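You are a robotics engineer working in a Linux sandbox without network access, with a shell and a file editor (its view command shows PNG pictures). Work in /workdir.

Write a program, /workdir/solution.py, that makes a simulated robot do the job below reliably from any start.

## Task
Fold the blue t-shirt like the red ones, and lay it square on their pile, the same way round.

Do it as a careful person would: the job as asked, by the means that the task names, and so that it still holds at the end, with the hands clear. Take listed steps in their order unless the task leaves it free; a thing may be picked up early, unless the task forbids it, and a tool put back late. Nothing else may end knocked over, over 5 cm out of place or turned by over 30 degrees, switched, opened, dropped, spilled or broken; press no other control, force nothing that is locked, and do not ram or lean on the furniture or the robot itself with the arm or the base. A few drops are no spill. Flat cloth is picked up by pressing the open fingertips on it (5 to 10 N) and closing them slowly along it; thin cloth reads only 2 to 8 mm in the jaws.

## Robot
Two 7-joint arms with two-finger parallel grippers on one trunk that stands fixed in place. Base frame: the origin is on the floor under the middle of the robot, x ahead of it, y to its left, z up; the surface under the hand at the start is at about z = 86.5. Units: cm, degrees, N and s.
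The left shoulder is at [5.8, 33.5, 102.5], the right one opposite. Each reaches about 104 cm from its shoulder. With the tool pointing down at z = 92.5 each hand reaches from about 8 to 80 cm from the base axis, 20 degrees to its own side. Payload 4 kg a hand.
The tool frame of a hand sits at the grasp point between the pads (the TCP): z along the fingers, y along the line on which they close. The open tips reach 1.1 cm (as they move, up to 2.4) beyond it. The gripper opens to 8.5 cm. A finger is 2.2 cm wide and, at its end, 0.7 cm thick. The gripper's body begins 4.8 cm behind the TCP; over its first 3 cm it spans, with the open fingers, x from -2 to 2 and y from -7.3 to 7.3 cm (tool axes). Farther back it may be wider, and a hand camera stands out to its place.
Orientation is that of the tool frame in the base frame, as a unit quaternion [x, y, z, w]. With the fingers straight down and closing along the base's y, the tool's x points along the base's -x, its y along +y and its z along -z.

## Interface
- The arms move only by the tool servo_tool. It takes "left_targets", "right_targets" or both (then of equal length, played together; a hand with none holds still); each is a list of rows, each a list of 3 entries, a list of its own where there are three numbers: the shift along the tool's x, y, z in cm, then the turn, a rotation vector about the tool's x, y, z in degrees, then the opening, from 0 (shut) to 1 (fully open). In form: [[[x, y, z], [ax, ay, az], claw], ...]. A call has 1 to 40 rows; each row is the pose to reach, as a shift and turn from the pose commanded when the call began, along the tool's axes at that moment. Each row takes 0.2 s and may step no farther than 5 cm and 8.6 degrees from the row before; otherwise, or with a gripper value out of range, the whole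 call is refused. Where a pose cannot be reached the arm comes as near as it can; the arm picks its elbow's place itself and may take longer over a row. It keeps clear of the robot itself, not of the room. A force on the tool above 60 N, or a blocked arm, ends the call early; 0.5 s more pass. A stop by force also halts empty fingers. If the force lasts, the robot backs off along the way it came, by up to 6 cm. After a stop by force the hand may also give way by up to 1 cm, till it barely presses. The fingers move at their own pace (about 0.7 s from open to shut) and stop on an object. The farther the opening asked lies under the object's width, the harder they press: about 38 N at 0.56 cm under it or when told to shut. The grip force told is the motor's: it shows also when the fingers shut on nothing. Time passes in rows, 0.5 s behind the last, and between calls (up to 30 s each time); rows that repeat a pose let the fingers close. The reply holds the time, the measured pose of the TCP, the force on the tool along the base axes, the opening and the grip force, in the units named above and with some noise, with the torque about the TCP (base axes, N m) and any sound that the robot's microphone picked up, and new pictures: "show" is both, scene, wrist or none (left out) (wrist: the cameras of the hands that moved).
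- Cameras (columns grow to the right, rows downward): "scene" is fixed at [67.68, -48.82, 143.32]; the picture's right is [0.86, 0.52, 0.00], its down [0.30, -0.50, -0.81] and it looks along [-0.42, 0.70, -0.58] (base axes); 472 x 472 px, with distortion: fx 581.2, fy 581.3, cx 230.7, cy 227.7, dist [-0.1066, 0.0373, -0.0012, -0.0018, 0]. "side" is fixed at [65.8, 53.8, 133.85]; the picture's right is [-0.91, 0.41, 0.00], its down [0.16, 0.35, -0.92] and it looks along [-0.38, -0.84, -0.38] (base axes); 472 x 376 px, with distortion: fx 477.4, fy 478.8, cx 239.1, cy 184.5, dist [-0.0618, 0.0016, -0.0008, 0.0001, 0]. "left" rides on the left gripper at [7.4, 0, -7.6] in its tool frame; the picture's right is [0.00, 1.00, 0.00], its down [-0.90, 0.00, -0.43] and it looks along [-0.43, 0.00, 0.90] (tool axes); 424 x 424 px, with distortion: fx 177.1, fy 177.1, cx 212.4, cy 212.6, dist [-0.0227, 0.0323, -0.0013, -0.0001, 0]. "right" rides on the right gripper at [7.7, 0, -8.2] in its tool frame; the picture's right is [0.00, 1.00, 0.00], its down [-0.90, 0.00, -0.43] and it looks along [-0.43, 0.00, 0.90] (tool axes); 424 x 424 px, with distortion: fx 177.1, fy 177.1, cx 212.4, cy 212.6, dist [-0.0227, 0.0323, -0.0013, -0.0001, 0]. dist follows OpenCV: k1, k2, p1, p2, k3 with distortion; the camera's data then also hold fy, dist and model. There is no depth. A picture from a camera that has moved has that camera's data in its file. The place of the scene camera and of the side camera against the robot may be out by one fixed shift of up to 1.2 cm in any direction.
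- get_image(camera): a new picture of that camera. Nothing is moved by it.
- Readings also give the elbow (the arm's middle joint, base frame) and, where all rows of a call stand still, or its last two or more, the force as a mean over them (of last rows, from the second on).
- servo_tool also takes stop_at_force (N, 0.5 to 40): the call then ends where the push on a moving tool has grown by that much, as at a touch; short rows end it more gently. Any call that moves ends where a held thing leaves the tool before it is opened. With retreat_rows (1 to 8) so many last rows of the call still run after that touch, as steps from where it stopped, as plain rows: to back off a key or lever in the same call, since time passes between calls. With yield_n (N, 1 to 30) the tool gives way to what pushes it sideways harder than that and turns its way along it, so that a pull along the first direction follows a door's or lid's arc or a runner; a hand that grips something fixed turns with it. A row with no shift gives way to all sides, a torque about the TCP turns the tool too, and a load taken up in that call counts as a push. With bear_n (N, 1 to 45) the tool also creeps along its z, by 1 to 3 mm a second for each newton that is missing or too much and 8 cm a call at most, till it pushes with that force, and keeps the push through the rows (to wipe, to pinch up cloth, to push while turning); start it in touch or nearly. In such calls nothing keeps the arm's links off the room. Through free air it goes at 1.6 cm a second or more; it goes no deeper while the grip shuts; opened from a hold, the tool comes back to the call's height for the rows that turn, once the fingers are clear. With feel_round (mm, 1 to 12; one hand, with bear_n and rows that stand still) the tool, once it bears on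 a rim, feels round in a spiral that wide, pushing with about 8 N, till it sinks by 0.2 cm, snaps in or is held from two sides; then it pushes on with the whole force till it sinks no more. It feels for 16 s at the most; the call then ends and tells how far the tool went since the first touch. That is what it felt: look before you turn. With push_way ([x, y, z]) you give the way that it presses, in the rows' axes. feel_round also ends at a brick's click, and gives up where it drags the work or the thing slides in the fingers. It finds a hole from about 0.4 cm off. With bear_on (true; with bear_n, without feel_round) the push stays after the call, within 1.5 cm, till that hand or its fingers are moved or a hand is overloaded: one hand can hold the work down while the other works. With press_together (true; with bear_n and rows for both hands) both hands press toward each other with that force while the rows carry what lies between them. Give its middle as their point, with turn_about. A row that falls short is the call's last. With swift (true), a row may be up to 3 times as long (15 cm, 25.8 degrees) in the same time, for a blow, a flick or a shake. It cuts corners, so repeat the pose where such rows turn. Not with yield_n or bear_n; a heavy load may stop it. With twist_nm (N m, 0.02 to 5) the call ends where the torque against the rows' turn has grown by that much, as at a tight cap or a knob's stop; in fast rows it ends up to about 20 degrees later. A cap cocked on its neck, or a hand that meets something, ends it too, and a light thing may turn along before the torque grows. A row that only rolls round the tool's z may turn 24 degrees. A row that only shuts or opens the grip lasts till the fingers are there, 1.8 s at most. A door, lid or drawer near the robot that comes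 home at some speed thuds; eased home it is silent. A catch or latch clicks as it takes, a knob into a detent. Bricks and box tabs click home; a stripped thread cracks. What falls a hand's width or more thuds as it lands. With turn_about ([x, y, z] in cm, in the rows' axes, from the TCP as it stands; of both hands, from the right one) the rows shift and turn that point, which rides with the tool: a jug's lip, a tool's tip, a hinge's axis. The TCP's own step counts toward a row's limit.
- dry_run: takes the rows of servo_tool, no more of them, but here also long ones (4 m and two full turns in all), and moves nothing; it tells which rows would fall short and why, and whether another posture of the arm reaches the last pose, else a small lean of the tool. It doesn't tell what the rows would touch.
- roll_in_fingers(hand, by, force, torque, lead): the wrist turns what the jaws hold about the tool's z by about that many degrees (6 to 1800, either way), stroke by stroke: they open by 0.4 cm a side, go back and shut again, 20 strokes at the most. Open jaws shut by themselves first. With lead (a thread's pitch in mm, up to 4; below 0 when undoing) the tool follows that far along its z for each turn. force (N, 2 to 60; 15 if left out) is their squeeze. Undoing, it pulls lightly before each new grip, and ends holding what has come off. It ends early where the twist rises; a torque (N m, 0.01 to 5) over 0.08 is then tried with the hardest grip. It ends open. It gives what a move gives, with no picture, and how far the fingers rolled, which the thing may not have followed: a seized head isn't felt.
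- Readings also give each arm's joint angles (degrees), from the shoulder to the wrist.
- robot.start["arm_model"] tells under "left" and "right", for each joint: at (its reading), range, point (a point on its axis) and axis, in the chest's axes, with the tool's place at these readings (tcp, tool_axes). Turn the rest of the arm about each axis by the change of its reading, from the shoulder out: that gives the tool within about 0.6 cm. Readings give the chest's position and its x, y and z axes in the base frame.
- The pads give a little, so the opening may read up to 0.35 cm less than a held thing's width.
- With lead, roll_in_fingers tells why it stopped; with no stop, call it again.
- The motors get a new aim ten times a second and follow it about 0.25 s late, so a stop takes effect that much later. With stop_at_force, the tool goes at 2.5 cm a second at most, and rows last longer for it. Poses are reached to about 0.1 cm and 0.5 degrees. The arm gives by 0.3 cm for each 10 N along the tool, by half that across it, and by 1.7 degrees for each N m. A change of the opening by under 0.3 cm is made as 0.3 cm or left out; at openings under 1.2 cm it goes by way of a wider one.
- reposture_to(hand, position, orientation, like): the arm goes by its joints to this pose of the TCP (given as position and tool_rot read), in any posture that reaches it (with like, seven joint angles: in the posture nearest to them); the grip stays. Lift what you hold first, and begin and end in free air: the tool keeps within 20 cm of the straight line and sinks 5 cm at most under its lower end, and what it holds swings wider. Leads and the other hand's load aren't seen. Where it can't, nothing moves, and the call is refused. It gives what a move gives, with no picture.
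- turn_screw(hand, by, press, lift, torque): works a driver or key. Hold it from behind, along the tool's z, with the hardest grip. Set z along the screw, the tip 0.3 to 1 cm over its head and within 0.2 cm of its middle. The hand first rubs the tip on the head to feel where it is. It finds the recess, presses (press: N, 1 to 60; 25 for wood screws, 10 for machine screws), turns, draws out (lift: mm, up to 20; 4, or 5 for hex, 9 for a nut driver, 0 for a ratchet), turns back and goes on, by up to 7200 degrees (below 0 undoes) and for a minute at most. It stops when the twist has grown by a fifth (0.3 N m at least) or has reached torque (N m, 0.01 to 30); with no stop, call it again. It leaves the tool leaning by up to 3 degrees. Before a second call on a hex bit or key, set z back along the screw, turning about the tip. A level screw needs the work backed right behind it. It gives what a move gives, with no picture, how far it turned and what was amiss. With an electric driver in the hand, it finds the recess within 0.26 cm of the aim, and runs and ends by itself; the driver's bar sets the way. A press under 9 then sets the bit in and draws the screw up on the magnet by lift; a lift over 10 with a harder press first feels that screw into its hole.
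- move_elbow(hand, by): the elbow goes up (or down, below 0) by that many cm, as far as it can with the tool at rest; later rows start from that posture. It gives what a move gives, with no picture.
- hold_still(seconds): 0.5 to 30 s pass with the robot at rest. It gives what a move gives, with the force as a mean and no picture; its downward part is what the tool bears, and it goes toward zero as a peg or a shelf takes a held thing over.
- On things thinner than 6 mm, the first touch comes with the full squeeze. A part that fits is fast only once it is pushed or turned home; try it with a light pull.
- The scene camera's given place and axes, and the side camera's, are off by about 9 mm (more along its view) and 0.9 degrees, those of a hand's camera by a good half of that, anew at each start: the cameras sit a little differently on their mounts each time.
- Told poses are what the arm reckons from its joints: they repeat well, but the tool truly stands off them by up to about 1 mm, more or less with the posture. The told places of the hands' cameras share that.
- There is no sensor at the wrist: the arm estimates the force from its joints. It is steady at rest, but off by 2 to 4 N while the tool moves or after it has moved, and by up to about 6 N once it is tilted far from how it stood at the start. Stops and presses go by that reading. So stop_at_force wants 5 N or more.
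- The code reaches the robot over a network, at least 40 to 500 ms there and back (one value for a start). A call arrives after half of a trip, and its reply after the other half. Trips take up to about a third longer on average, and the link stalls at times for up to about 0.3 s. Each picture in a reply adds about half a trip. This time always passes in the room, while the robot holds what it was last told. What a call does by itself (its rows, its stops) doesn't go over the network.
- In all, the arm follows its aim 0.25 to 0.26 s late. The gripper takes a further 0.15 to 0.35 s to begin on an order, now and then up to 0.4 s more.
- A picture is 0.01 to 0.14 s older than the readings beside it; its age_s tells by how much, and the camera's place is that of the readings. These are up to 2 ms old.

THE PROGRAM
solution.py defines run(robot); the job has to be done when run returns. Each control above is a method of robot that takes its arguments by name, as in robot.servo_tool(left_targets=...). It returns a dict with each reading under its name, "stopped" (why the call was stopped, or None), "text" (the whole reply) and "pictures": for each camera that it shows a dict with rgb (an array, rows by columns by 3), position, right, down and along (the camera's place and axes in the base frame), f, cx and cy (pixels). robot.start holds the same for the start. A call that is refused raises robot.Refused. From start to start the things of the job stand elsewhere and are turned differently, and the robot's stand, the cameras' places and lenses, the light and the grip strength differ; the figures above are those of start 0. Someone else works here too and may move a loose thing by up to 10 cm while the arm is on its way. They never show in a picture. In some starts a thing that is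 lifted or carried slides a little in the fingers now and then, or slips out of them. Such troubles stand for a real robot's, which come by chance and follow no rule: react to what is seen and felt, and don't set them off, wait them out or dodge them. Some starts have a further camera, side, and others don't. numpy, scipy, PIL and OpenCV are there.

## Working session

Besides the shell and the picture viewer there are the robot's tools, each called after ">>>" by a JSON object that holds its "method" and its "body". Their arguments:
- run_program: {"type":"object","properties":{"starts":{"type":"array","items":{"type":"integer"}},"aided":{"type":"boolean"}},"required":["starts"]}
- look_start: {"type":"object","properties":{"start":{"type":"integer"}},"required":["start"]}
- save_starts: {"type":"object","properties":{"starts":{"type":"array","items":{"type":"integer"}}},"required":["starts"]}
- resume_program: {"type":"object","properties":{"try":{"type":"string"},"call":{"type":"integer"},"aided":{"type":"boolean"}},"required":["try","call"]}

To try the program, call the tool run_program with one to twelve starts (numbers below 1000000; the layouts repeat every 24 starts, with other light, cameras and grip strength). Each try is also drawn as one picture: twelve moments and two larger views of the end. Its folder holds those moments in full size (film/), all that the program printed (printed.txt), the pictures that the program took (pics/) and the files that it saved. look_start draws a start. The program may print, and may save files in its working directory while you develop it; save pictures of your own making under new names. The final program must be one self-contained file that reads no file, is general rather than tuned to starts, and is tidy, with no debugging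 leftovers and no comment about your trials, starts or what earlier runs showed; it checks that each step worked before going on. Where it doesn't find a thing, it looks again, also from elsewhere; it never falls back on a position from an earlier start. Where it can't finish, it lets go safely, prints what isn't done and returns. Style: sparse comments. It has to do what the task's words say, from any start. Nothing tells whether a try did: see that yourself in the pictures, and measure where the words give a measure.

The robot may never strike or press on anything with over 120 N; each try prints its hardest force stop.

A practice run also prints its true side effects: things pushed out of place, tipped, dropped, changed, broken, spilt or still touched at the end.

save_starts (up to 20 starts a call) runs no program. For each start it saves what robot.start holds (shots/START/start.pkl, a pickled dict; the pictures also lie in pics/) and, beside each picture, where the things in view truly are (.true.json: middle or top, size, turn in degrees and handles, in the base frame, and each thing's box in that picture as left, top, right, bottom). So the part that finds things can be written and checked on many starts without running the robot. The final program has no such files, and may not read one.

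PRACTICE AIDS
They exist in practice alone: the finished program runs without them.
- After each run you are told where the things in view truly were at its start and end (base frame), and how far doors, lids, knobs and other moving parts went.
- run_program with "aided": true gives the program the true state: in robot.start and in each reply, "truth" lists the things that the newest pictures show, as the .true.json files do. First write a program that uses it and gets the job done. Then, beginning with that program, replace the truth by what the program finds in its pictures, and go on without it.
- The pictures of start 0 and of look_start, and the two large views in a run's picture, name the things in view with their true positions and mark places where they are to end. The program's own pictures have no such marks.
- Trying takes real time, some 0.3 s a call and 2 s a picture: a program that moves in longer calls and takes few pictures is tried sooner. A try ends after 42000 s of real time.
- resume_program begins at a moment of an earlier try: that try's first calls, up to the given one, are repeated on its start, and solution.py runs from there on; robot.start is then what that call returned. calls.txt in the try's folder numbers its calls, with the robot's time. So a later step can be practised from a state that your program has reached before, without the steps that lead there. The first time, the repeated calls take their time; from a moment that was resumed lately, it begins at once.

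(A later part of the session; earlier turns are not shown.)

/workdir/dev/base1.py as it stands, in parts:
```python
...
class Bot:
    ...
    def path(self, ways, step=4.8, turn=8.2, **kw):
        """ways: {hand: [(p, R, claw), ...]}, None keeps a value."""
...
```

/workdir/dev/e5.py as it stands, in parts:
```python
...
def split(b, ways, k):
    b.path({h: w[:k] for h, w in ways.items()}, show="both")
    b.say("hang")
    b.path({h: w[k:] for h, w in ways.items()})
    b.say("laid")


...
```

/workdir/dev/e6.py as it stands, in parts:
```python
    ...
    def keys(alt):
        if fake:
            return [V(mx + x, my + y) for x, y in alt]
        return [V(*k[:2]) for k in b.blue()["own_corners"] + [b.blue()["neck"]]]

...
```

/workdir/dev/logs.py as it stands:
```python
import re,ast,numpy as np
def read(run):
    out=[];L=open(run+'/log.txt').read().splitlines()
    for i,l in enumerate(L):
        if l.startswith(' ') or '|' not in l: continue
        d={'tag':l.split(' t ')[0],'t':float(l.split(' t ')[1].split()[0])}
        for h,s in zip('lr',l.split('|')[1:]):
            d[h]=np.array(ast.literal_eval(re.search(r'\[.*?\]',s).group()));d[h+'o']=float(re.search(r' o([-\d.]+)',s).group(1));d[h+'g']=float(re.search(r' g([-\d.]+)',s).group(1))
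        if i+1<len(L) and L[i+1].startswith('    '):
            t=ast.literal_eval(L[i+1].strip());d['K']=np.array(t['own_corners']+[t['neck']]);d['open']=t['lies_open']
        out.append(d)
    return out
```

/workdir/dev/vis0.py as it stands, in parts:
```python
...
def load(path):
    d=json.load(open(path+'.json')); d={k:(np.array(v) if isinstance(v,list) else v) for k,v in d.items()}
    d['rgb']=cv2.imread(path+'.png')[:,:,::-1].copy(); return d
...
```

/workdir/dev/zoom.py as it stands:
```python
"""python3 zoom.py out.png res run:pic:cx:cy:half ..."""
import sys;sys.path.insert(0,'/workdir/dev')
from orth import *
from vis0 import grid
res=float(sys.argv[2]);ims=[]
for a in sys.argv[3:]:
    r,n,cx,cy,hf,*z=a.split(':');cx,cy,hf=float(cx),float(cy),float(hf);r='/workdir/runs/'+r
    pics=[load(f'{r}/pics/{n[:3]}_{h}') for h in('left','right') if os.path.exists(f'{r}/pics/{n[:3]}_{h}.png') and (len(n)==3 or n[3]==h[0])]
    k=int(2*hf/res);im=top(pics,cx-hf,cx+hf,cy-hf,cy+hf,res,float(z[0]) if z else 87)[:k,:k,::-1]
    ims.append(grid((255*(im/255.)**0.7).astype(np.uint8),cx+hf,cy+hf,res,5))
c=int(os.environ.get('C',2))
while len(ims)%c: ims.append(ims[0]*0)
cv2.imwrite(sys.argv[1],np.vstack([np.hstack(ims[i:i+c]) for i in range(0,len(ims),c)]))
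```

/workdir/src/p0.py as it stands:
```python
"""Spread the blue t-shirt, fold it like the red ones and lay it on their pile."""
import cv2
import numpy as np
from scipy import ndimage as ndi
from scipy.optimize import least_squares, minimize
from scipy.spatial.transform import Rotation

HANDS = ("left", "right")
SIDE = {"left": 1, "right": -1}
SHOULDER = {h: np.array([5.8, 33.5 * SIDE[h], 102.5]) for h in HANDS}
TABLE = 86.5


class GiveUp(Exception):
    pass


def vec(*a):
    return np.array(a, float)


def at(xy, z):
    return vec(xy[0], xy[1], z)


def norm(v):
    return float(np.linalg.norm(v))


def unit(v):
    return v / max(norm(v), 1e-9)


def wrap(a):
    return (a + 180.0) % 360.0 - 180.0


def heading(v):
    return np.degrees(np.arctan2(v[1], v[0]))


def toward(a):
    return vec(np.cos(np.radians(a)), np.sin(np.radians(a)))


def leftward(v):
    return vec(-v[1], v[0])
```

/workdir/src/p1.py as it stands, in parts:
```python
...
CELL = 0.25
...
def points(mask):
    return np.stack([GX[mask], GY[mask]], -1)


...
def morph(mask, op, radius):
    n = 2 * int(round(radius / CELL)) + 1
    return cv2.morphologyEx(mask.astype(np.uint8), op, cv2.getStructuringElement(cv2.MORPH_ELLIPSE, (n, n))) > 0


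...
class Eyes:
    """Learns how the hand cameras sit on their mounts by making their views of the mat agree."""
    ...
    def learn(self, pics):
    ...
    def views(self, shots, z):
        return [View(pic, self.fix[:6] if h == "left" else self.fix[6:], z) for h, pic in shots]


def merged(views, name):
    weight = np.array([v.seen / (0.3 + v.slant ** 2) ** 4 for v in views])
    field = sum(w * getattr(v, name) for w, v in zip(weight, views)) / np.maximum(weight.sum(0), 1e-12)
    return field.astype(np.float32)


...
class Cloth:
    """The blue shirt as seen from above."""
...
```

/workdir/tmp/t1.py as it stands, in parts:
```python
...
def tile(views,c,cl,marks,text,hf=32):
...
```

View /workdir/start0/pics/000_scene.png

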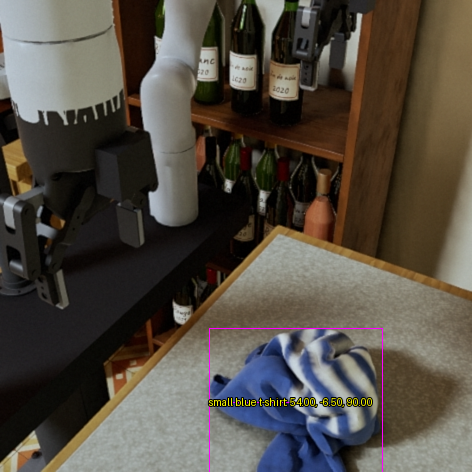

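```bash
cd /workdir; python3 dev/orth.py tmp/a.png 2 runs/008_start2 runs/008_start3 runs/008_start0 runs/008_start9 runs/008_start18; python3 dev/orth.py tmp/b.png 2 runs/008_start6 runs/008_start7 runs/008_start8 runs/008_start13 runs/008_start23; cat runs/009_start2/printed.txt | tail -20
```

```text
package [ 37.75 -12.25] [55.75 11.5 ]
```

View /workdir/tmp/a.png

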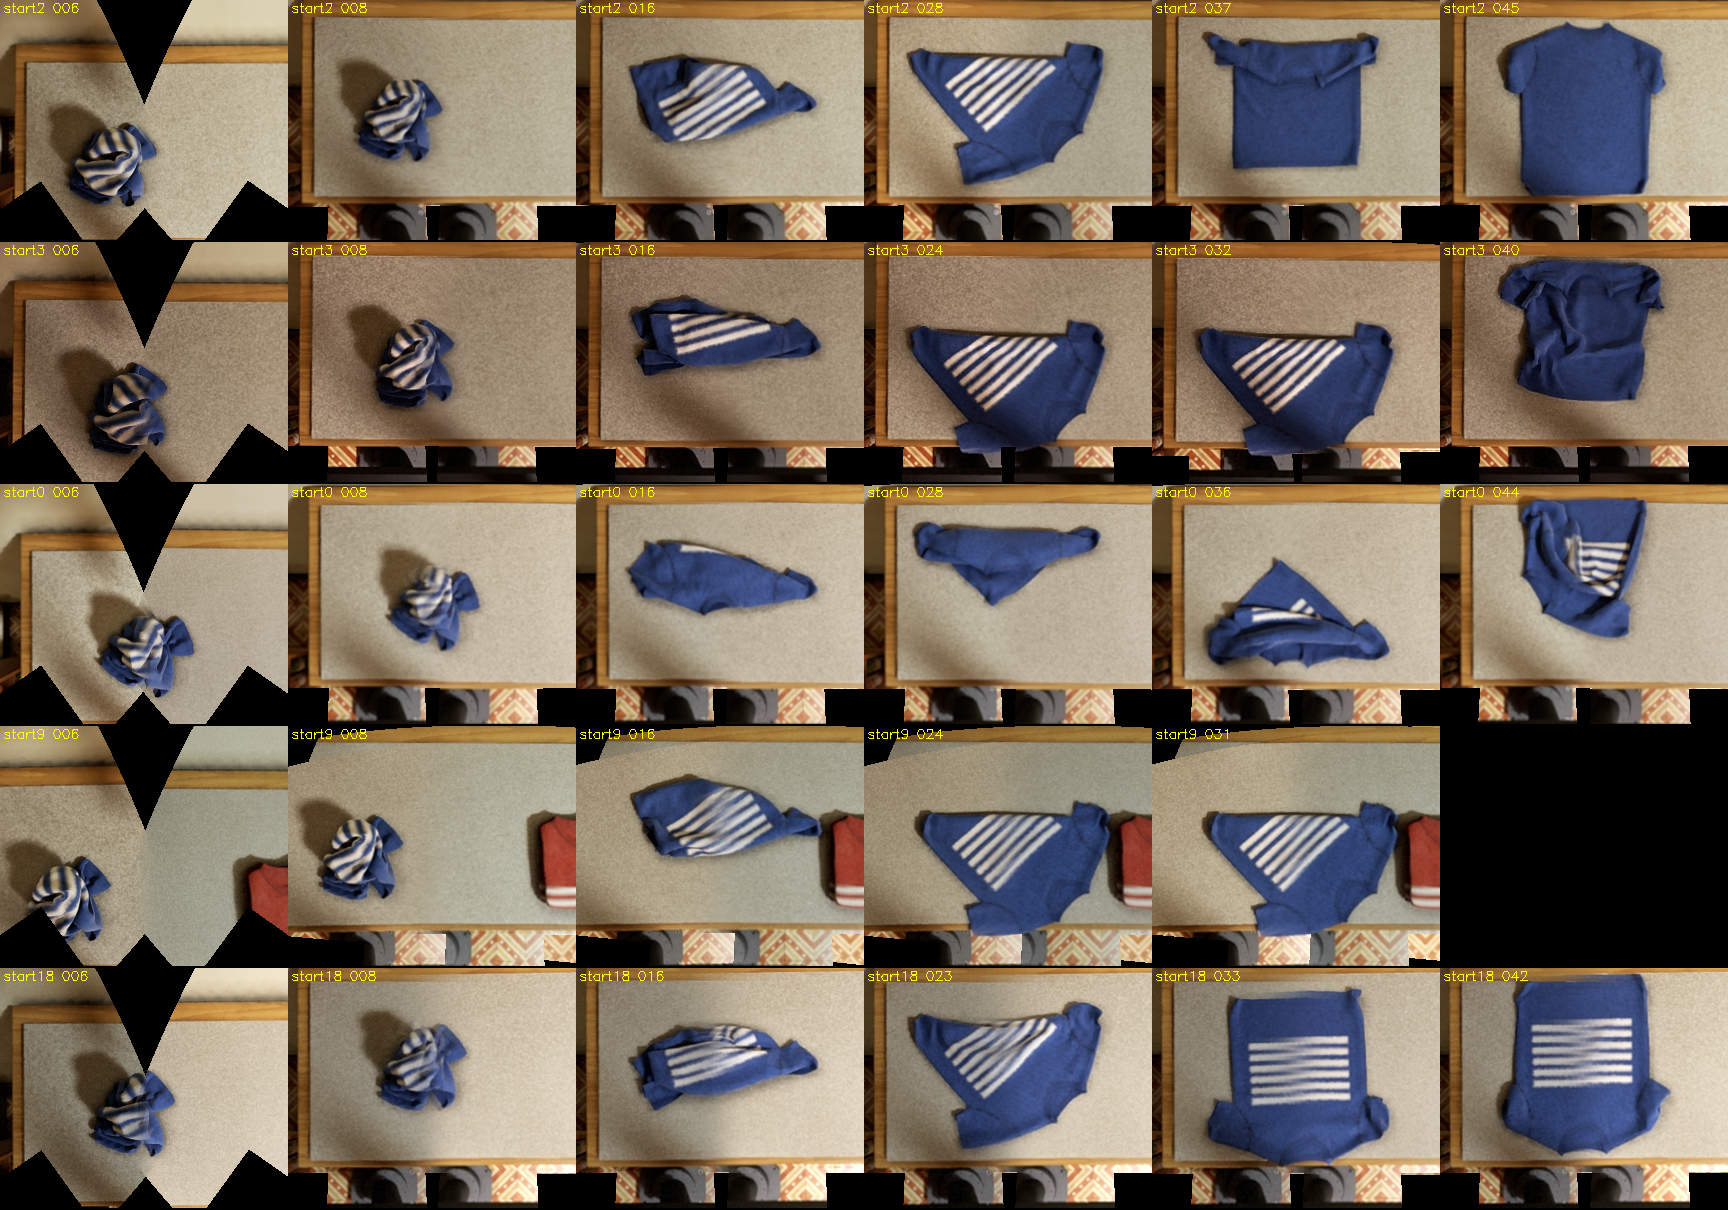

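View /workdir/tmp/b.png

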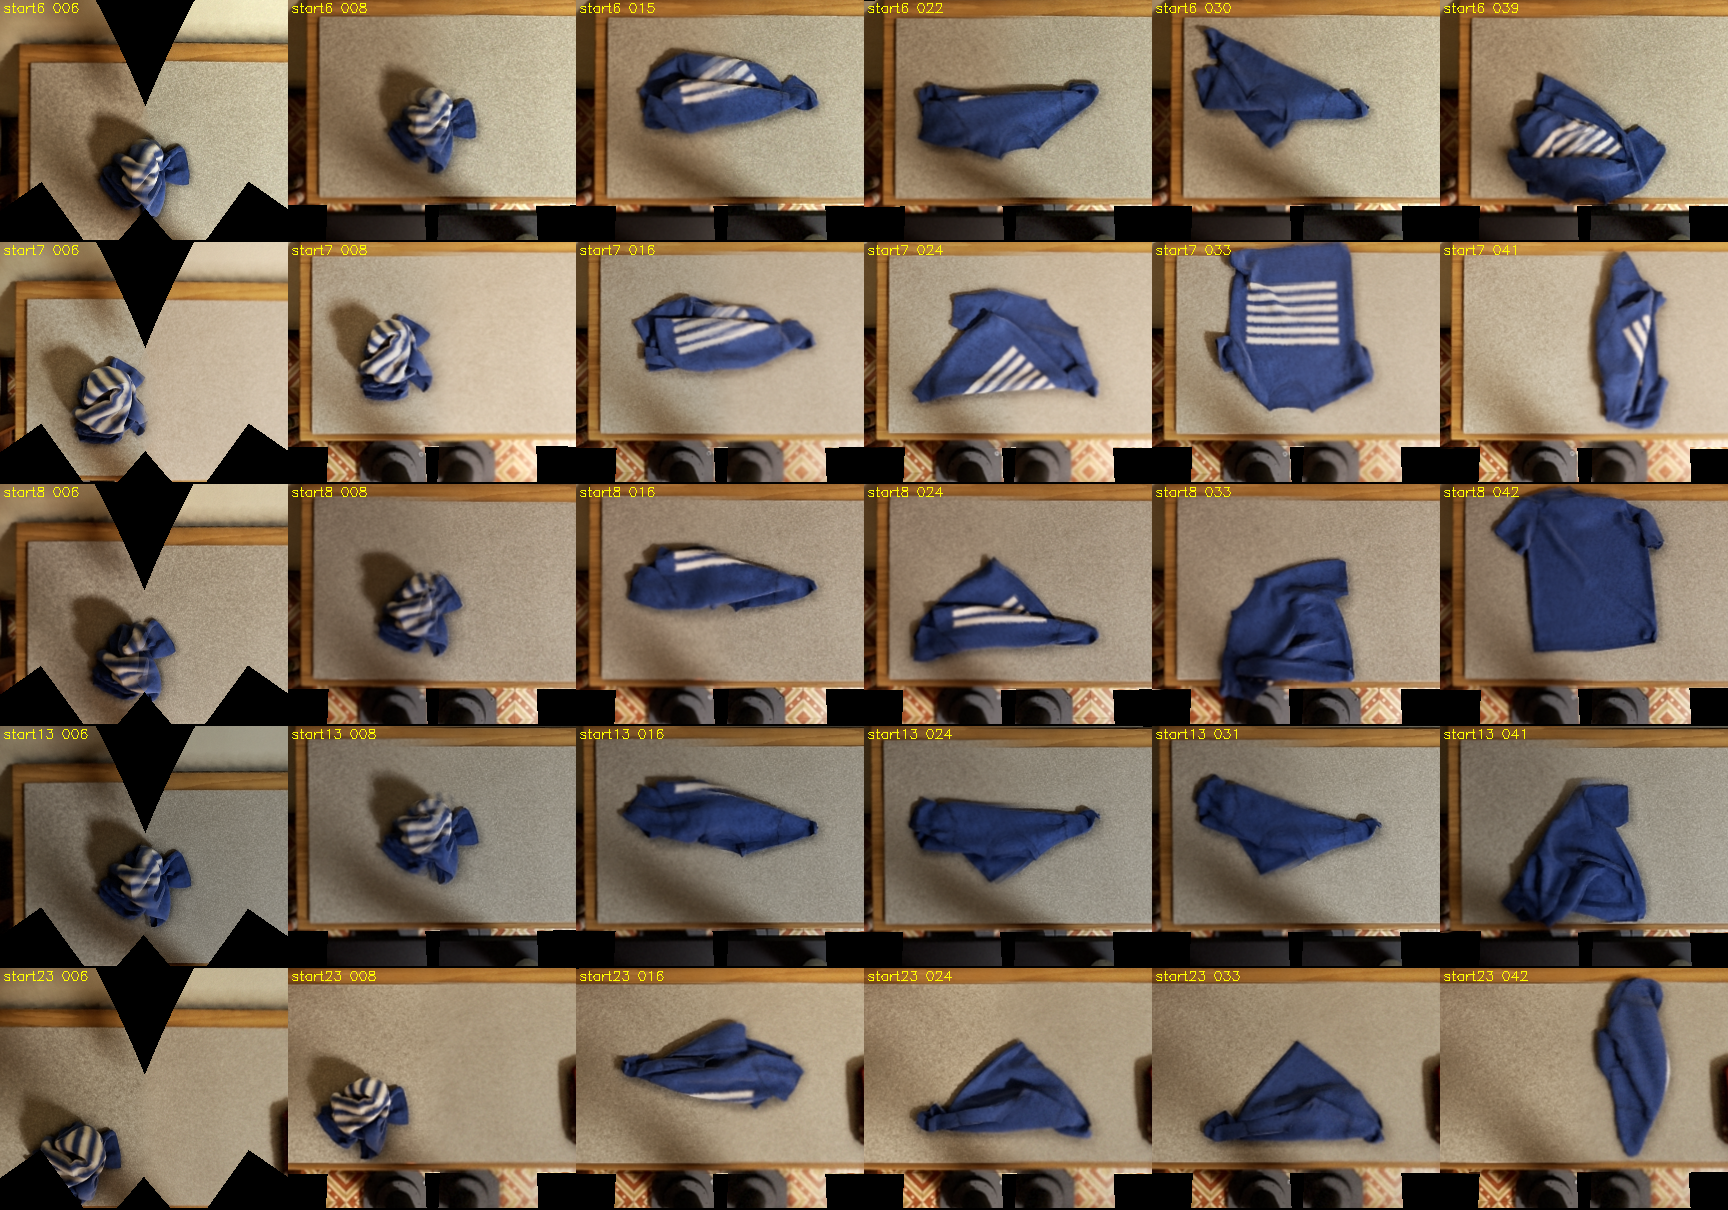

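View /workdir/runs/009_start2/film.png

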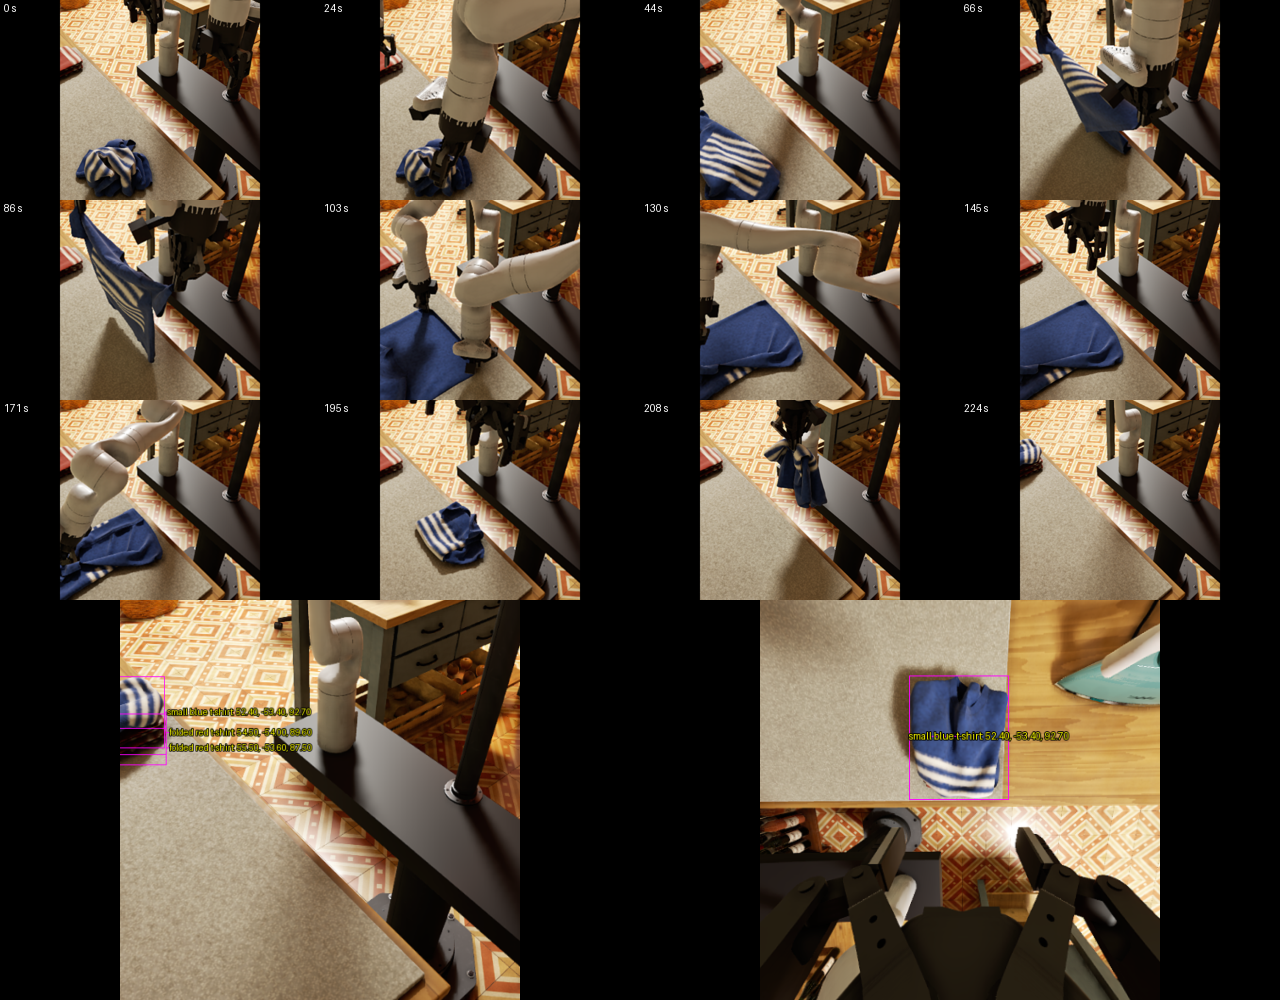

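```bash
cd /workdir; C=3 python3 dev/zoom.py tmp/a.png 0.11 009_start2:046:60:-2:27 009_start2:054:60:-2:27 009_start2:059:60:-2:27 009_start2:065:60:-2:27 009_start2:070:60:-2:27 009_start2:077:52:-2:27:88; cut -c1-260 runs/009_start2/log.txt | grep -v "^  " | sed 's/real [0-9]* //' | tail -18; python3 -c "
import pickle,numpy as np
s=pickle.load(open('shots/0/start.pkl','rb'));print(s['arm_model']['left']['range'],s['arm_model']['right']['range']);print(s.keys())"
```

```text
pinched t 125.9 | l [72.88, 15.88, 89.32] F[0.7, 0.7, 4.9] o0.36 g37.2 q[1, 67, -60, 38, 55, 88, -33] | r [32.11, -39.89, 117.99] F[-1.0, 0.3, 0.1] o8.52 g0.0 q[27, -8, 35, 88, 5, 99, 8]
peek t 132.5 | l [48.08, -2.27, 117.93] F[0.0, 0.9, 0.9] o8.52 g0.1 q[21, 36, -64, 49, 49, 104, -63] | r [32.11, -39.89, 117.99] F[0.0, -0.1, 0.4] o8.52 g0.2 q[27, -8, 35, 88, 5, 99, 8]
pinched t 139.0 | l [43.53, 13.1, 89.01] F[0.5, -0.5, 1.1] o0.0 g28.2 q[-12, 44, -66, 103, 45, 64, -69] | r [32.12, -39.89, 117.99] F[0.3, 0.6, -1.0] o8.52 g0.1 q[27, -8, 35, 88, 5, 99, 8]
peek t 144.7 | l [48.11, -2.27, 118.0] F[0.3, 0.0, 0.1] o8.48 g0.2 q[25, 32, -48, 49, 37, 99, -58] | r [32.11, -39.87, 118.01] F[0.3, 0.1, 1.1] o8.52 g0.1 q[27, -8, 35, 88, 5, 99, 8]
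pinched t 155.0 | l [31.95, 39.98, 117.92] F[-1.4, 1.3, 0.5] o8.48 g0.1 q[-44, -6, -24, 87, -3, 98, 19] | r [43.58, -17.64, 89.13] F[0.2, 0.2, 2.7] o0.23 g36.2 q[37, 24, 20, 108, -11, 49, -12]
peek t 160.8 | l [31.96, 39.97, 117.92] F[-0.1, 1.9, 0.0] o8.48 g0.2 q[-44, -6, -24, 87, -3, 98, 19] | r [48.13, -2.33, 117.97] F[0.9, -0.7, 0.1] o8.48 g0.1 q[56, 21, 24, 59, 0, 89, -34]
pinched t 167.0 | l [31.94, 39.98, 117.92] F[0.7, 2.7, 0.3] o8.48 g0.1 q[-44, -6, -24, 87, -3, 98, 19] | r [73.07, -20.51, 89.29] F[-0.7, 0.4, 4.6] o0.23 g23.1 q[16, 59, 20, 39, -17, 82, -4]
peek t 173.2 | l [31.96, 39.97, 117.92] F[1.8, 2.0, 0.6] o8.48 g0.0 q[-44, -6, -24, 87, -3, 98, 19] | r [47.84, -2.22, 117.93] F[-0.7, -0.5, -1.1] o8.48 g0.0 q[61, 22, 33, 59, -4, 89, -32]
pinched t 186.3 | l [78.23, 5.19, 89.54] F[1.4, -0.1, 3.5] o0.36 g28.8 q[16, 63, -32, 38, 40, 68, -38] | r [78.52, -9.79, 89.47] F[-0.4, 0.2, 3.0] o0.48 g9.1 q[31, 64, 45, 36, -38, 73, -6]
view t 194.6 | l [44.92, 11.64, 126.06] F[0.3, 0.2, 0.0] o8.52 g0.0 q[11, 14, -36, 54, 20, 102, -39] | r [44.88, -16.17, 125.95] F[-0.4, 0.7, 0.6] o8.52 g0.0 q[81, 14, 76, 62, -12, 99, -10]
pinched t 205.0 | l [31.94, 39.94, 117.99] F[2.3, 0.5, 1.8] o8.52 g0.1 q[-25, -6, -8, 87, -1, 98, 16] | r [54.32, -1.37, 89.43] F[-1.7, -0.6, 5.8] o0.64 g28.2 q[53, 47, 40, 72, -31, 72, 78]
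hang t 208.0 | l [31.95, 39.95, 117.98] F[2.1, 0.5, 1.1] o8.52 g0.0 q[-25, -6, -8, 87, -1, 98, 16] | r [38.23, -1.23, 119.26] F[-0.8, -0.7, -1.0] o0.6 g26.9 q[70, 23, 47, 55, -18, 107, 60]
over t 214.4 | l [31.96, 39.93, 117.99] F[1.5, 0.9, 1.9] o8.52 g0.2 q[-25, -6, -8, 87, -1, 98, 16] | r [67.91, -53.79, 119.77] F[0.4, -1.0, 0.2] o0.56 g27.2 q[4, 42, 77, 40, -57, 96, -52]
laid t 220.6 | l [31.94, 39.95, 117.98] F[0.4, 0.8, 1.5] o8.52 g0.0 q[-25, -6, -8, 87, -1, 98, 16] | r [40.13, -53.98, 106.29] F[-0.1, -0.2, 0.7] o4.28 g0.1 q[48, 14, 118, 118, -51, 64, 0]
peek t 223.8 | l [31.94, 39.94, 117.99] F[0.8, 1.9, 0.3] o8.52 g0.1 q[-25, -6, -8, 87, -1, 98, 16] | r [42.5, -53.99, 118.03] F[0.7, -0.6, 1.6] o8.48 g0.2 q[80, -15, 99, 79, 9, 84, 22]
[[-175.0, 175.0], [-126.0, 126.0], [-175.0, 175.0], [2.0, 145.0], [-175.0, 175.0], [-117.0, 117.0], [-175.0, 175.0]] [[-175.0, 175.0], [-126.0, 126.0], [-175.0, 175.0], [2.0, 145.0], [-175.0, 175.0], [-117.0, 117.0], [-175.0, 175.0]]
dict_keys(['stopped', 'text', 't', 'left_position', 'left_tool_rot', 'left_wrist_force', 'left_torque', 'left_opening', 'left_grip_force', 'left_joint angles', 'left_elbow', 'right_position', 'right_tool_rot', 'right_wrist_force', 'right_torque', 'right_opening', 'right_grip_force', 'right_joint angles', 'right_elbow', 'chest position', 'chest axes', 'pictures', 'arm_model'])
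```

View /workdir/tmp/a.png

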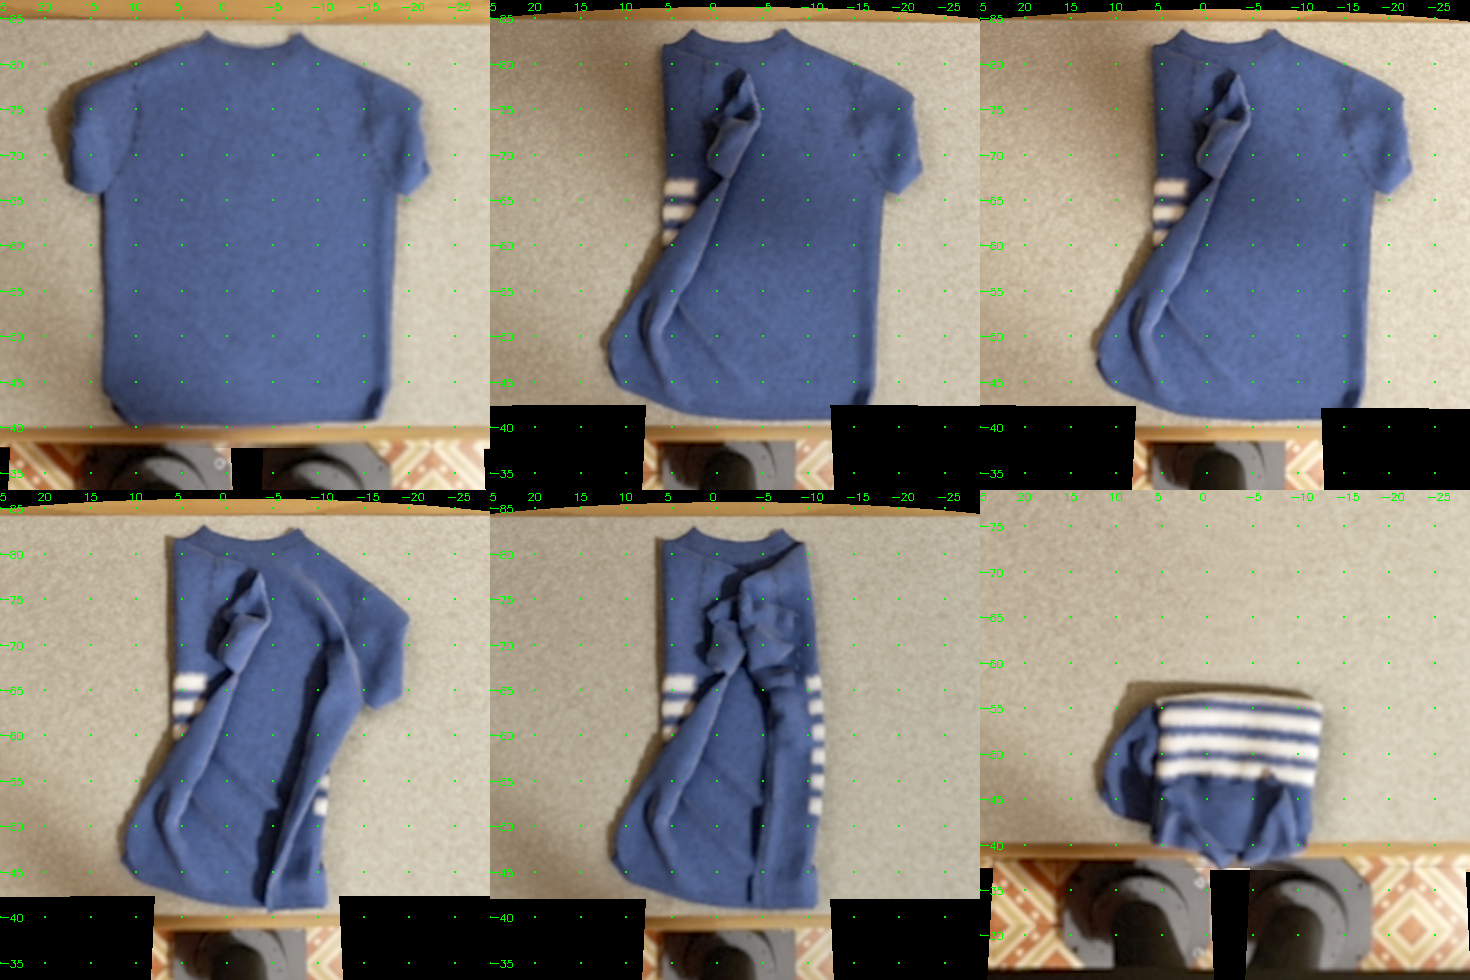

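```bash
cd /workdir; cat > tmp/t2.py <<'E'
import sys,glob;sys.path[:0]=['dev','tmp']
from t1 import *
import logs,pickle
rows=[]
for s in sys.argv[2:]:
    r=f'runs/008_start{s}';ns=sorted({f.split('/')[-1][:3] for f in glob.glob(r+'/pics/*_left.png')});E=Eyes()
    for k,n in enumerate(ns[:4]):
        pics={h:load(f'{r}/pics/{n}_{h}') for h in HANDS};E.learn(pics)
    vs=E.views(pics.items(),87.0);cl=Cloth(vs)
    K=[d['K'] for d in logs.read(r) if 'K' in d][2]
    pickle.dump((pics,E.fix,K),open(f'tmp/heap{s}.pkl','wb'))
    a,b=Cloth(vs[:1]),Cloth(vs[1:])
    marks=[(a.edge,(0,255,255)),(b.edge,(255,0,255))]+[(k[:2]+np.array([[0,.3],[.3,0],[0,-.3],[-.3,0]]),(0,0,255)) for k in K[3:4]]
    im=tile(vs,cl.centre,cl,marks,[],hf=18)
    rows.append(cv2.resize(im,None,fx=2.4,fy=2.4,interpolation=cv2.INTER_CUBIC));print(s,ns[:4],(K[3]-np.r_[cl.centre,86.5]).round(1))
cv2.imwrite(sys.argv[1],np.vstack([np.hstack(rows[:5]),np.hstack(rows[5:])]))
E
python3 tmp/t2.py tmp/a.png 0 2 3 6 7 8 9 13 18 23
```

```text
0 ['000', '005', '006', '008'] [ 1.3 -9.3  0.1]
2 ['000', '005', '006', '008'] [ 3.6 -9.   0.1]
3 ['000', '005', '006', '008'] [ 5.4 -7.9  0.1]
6 ['000', '005', '006', '008'] [-1.1 -9.3  0.1]
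7 ['000', '005', '006', '008'] [ 6.5 -7.3  0.1]
8 ['000', '005', '006', '008'] [ 2.9 -9.   0.1]
9 ['000', '005', '006', '008'] [ 3.8 -8.9  0.1]
13 ['000', '005', '006', '008'] [-0.  -9.7  0.1]
18 ['000', '005', '006', '008'] [ 3.5 -8.8  0.1]
23 ['000', '005', '006', '008'] [-1.  -8.5  0.1]
```

View /workdir/tmp/a.png

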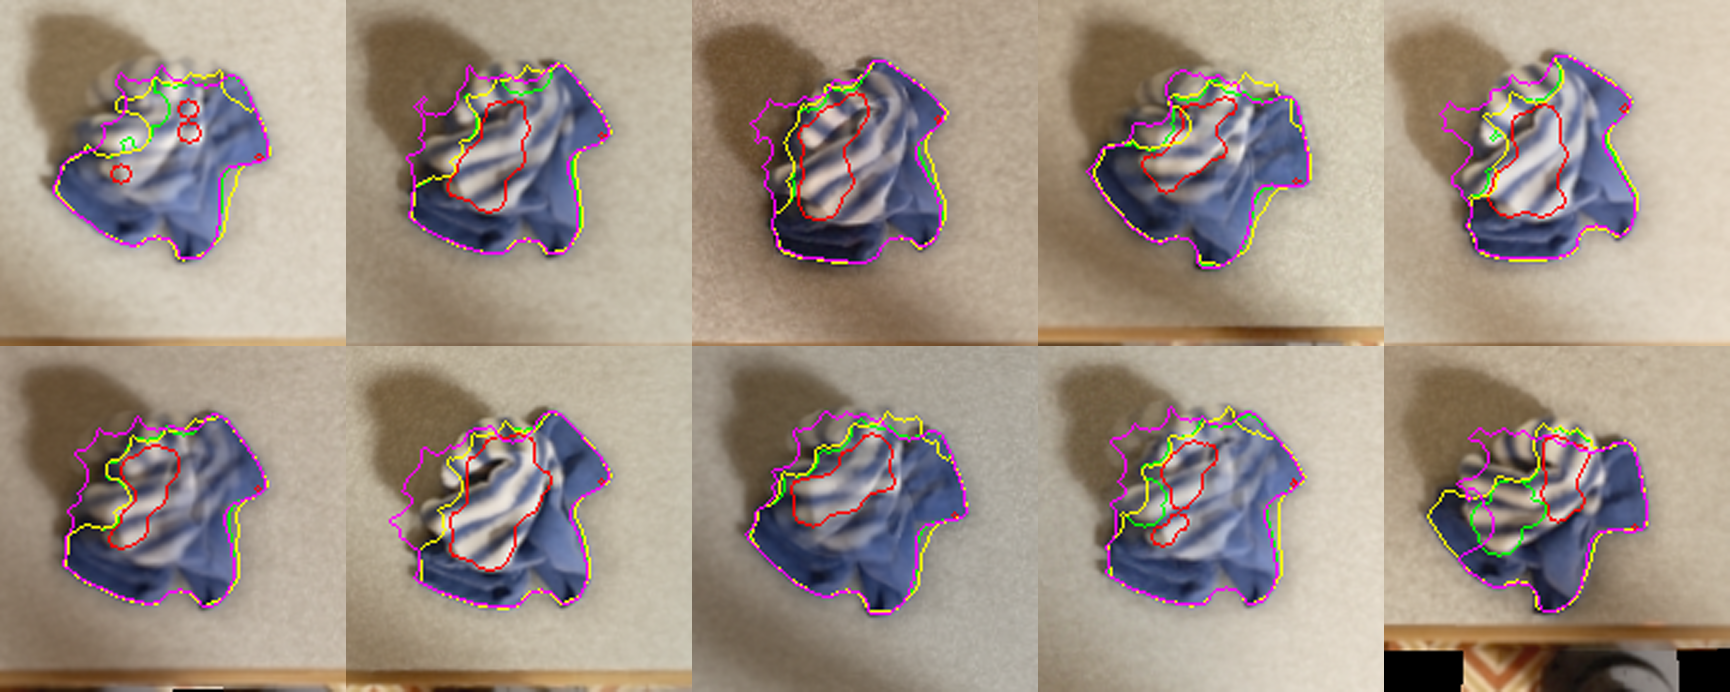

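```bash
cd /workdir; grep -h -i "stop" runs/*/printed.txt | cut -c1-300 | sort | uniq -c; cat runs/009_start2/dry.txt | cut -c1-900; cat > tmp/t3.py <<'E'
import sys,glob;sys.path[:0]=['dev','tmp']
from t1 import *
import pickle
for s in [0,2,3,6,7,8,9,13,18,23]:
    pics,fix,K=pickle.load(open(f'tmp/heap{s}.pkl','rb'));E=Eyes();E.fix=fix
    vs=E.views(pics.items(),87.0);cl=Cloth(vs);shade=np.log(merged(vs,'light')+1e-3)
    core=morph(cl.mask,cv2.MORPH_ERODE,0.5);P=points(core);S=shade[core]
    out=[]
    for p in cl.edge:
        fill=(np.linalg.norm(cl.points-p,axis=1)<3).sum()*CELL**2/(9*np.pi)
        v=S[np.linalg.norm(P-p,axis=1)<3.5]
        out.append((fill,v.std() if len(v)>9 else 1))
    out=np.array(out);sc=out[:,0]+0.7*out[:,1];line=f'{s}:'
    for k in range(3):
        i=sc.argmin();line+=f'  d{norm(cl.edge[i]-K[3][:2]):4.1f} f{out[i,0]:.2f} v{out[i,1]:.2f} ={sc[i]:.2f} |';sc[np.linalg.norm(cl.edge-cl.edge[i],axis=1)<4]=9
    print(line)
E
python3 tmp/t3.py
```

```text
      1 stopped: stopped in row 10 (left hand): the held thing left the tool; the commanded pose is now the measured one
      1 stopped: stopped in row 22 (left hand): the force on the tool passed its limit at 111 N (the readings are from after the stop); the commanded pose is now the measured one
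      1 stopped: stopped in row 22 (left hand): the force on the tool passed its limit at 99 N (the readings are from after the stop); the commanded pose is now the measured one
      1 stopped: stopped in row 3 (right hand): the held thing left the tool; the commanded pose is now the measured one
{'stopped': None, 'text': 'left hand would fall short: row 1, 2 (row 1: joint 6 at its end (1 is at the shoulder); short by 49.8 cm and 0.0 degrees; no clear posture reaches the last pose from here)', 'left hand would fall short': 'row 1, 2 (row 1: joint 6 at its end (1 is at the shoulder); short by 49.8 cm and 0.0 degrees; no clear posture reaches the last pose from here)'}
0:  d13.5 f0.17 v0.23 =0.33 |  d 0.9 f0.31 v0.09 =0.38 |  d 9.0 f0.32 v0.16 =0.43 |
2:  d 0.7 f0.32 v0.11 =0.40 |  d 8.8 f0.25 v0.36 =0.51 |  d21.6 f0.36 v0.23 =0.52 |
3:  d 0.8 f0.32 v0.23 =0.48 |  d13.5 f0.32 v0.33 =0.55 |  d 9.1 f0.31 v0.36 =0.56 |
6:  d 0.8 f0.31 v0.07 =0.36 |  d 7.8 f0.37 v0.15 =0.47 |  d15.7 f0.24 v0.39 =0.51 |
7:  d 0.6 f0.32 v0.13 =0.42 |  d 8.8 f0.23 v0.32 =0.45 |  d13.4 f0.31 v0.26 =0.49 |
8:  d 0.8 f0.32 v0.18 =0.45 |  d 9.0 f0.31 v0.23 =0.47 |  d21.5 f0.36 v0.20 =0.51 |
9:  d 0.7 f0.32 v0.10 =0.39 |  d 8.8 f0.32 v0.28 =0.51 |  d21.5 f0.36 v0.30 =0.57 |
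13:  d 1.2 f0.31 v0.11 =0.39 |  d 9.0 f0.33 v0.25 =0.50 |  d21.4 f0.36 v0.24 =0.53 |
18:  d18.1 f0.19 v0.26 =0.37 |  d 1.0 f0.31 v0.13 =0.40 |  d 8.5 f0.33 v0.23 =0.49 |
23:  d 0.8 f0.31 v0.09 =0.38 |  d15.4 f0.14 v0.35 =0.38 |  d 8.5 f0.32 v0.21 =0.47 |
```

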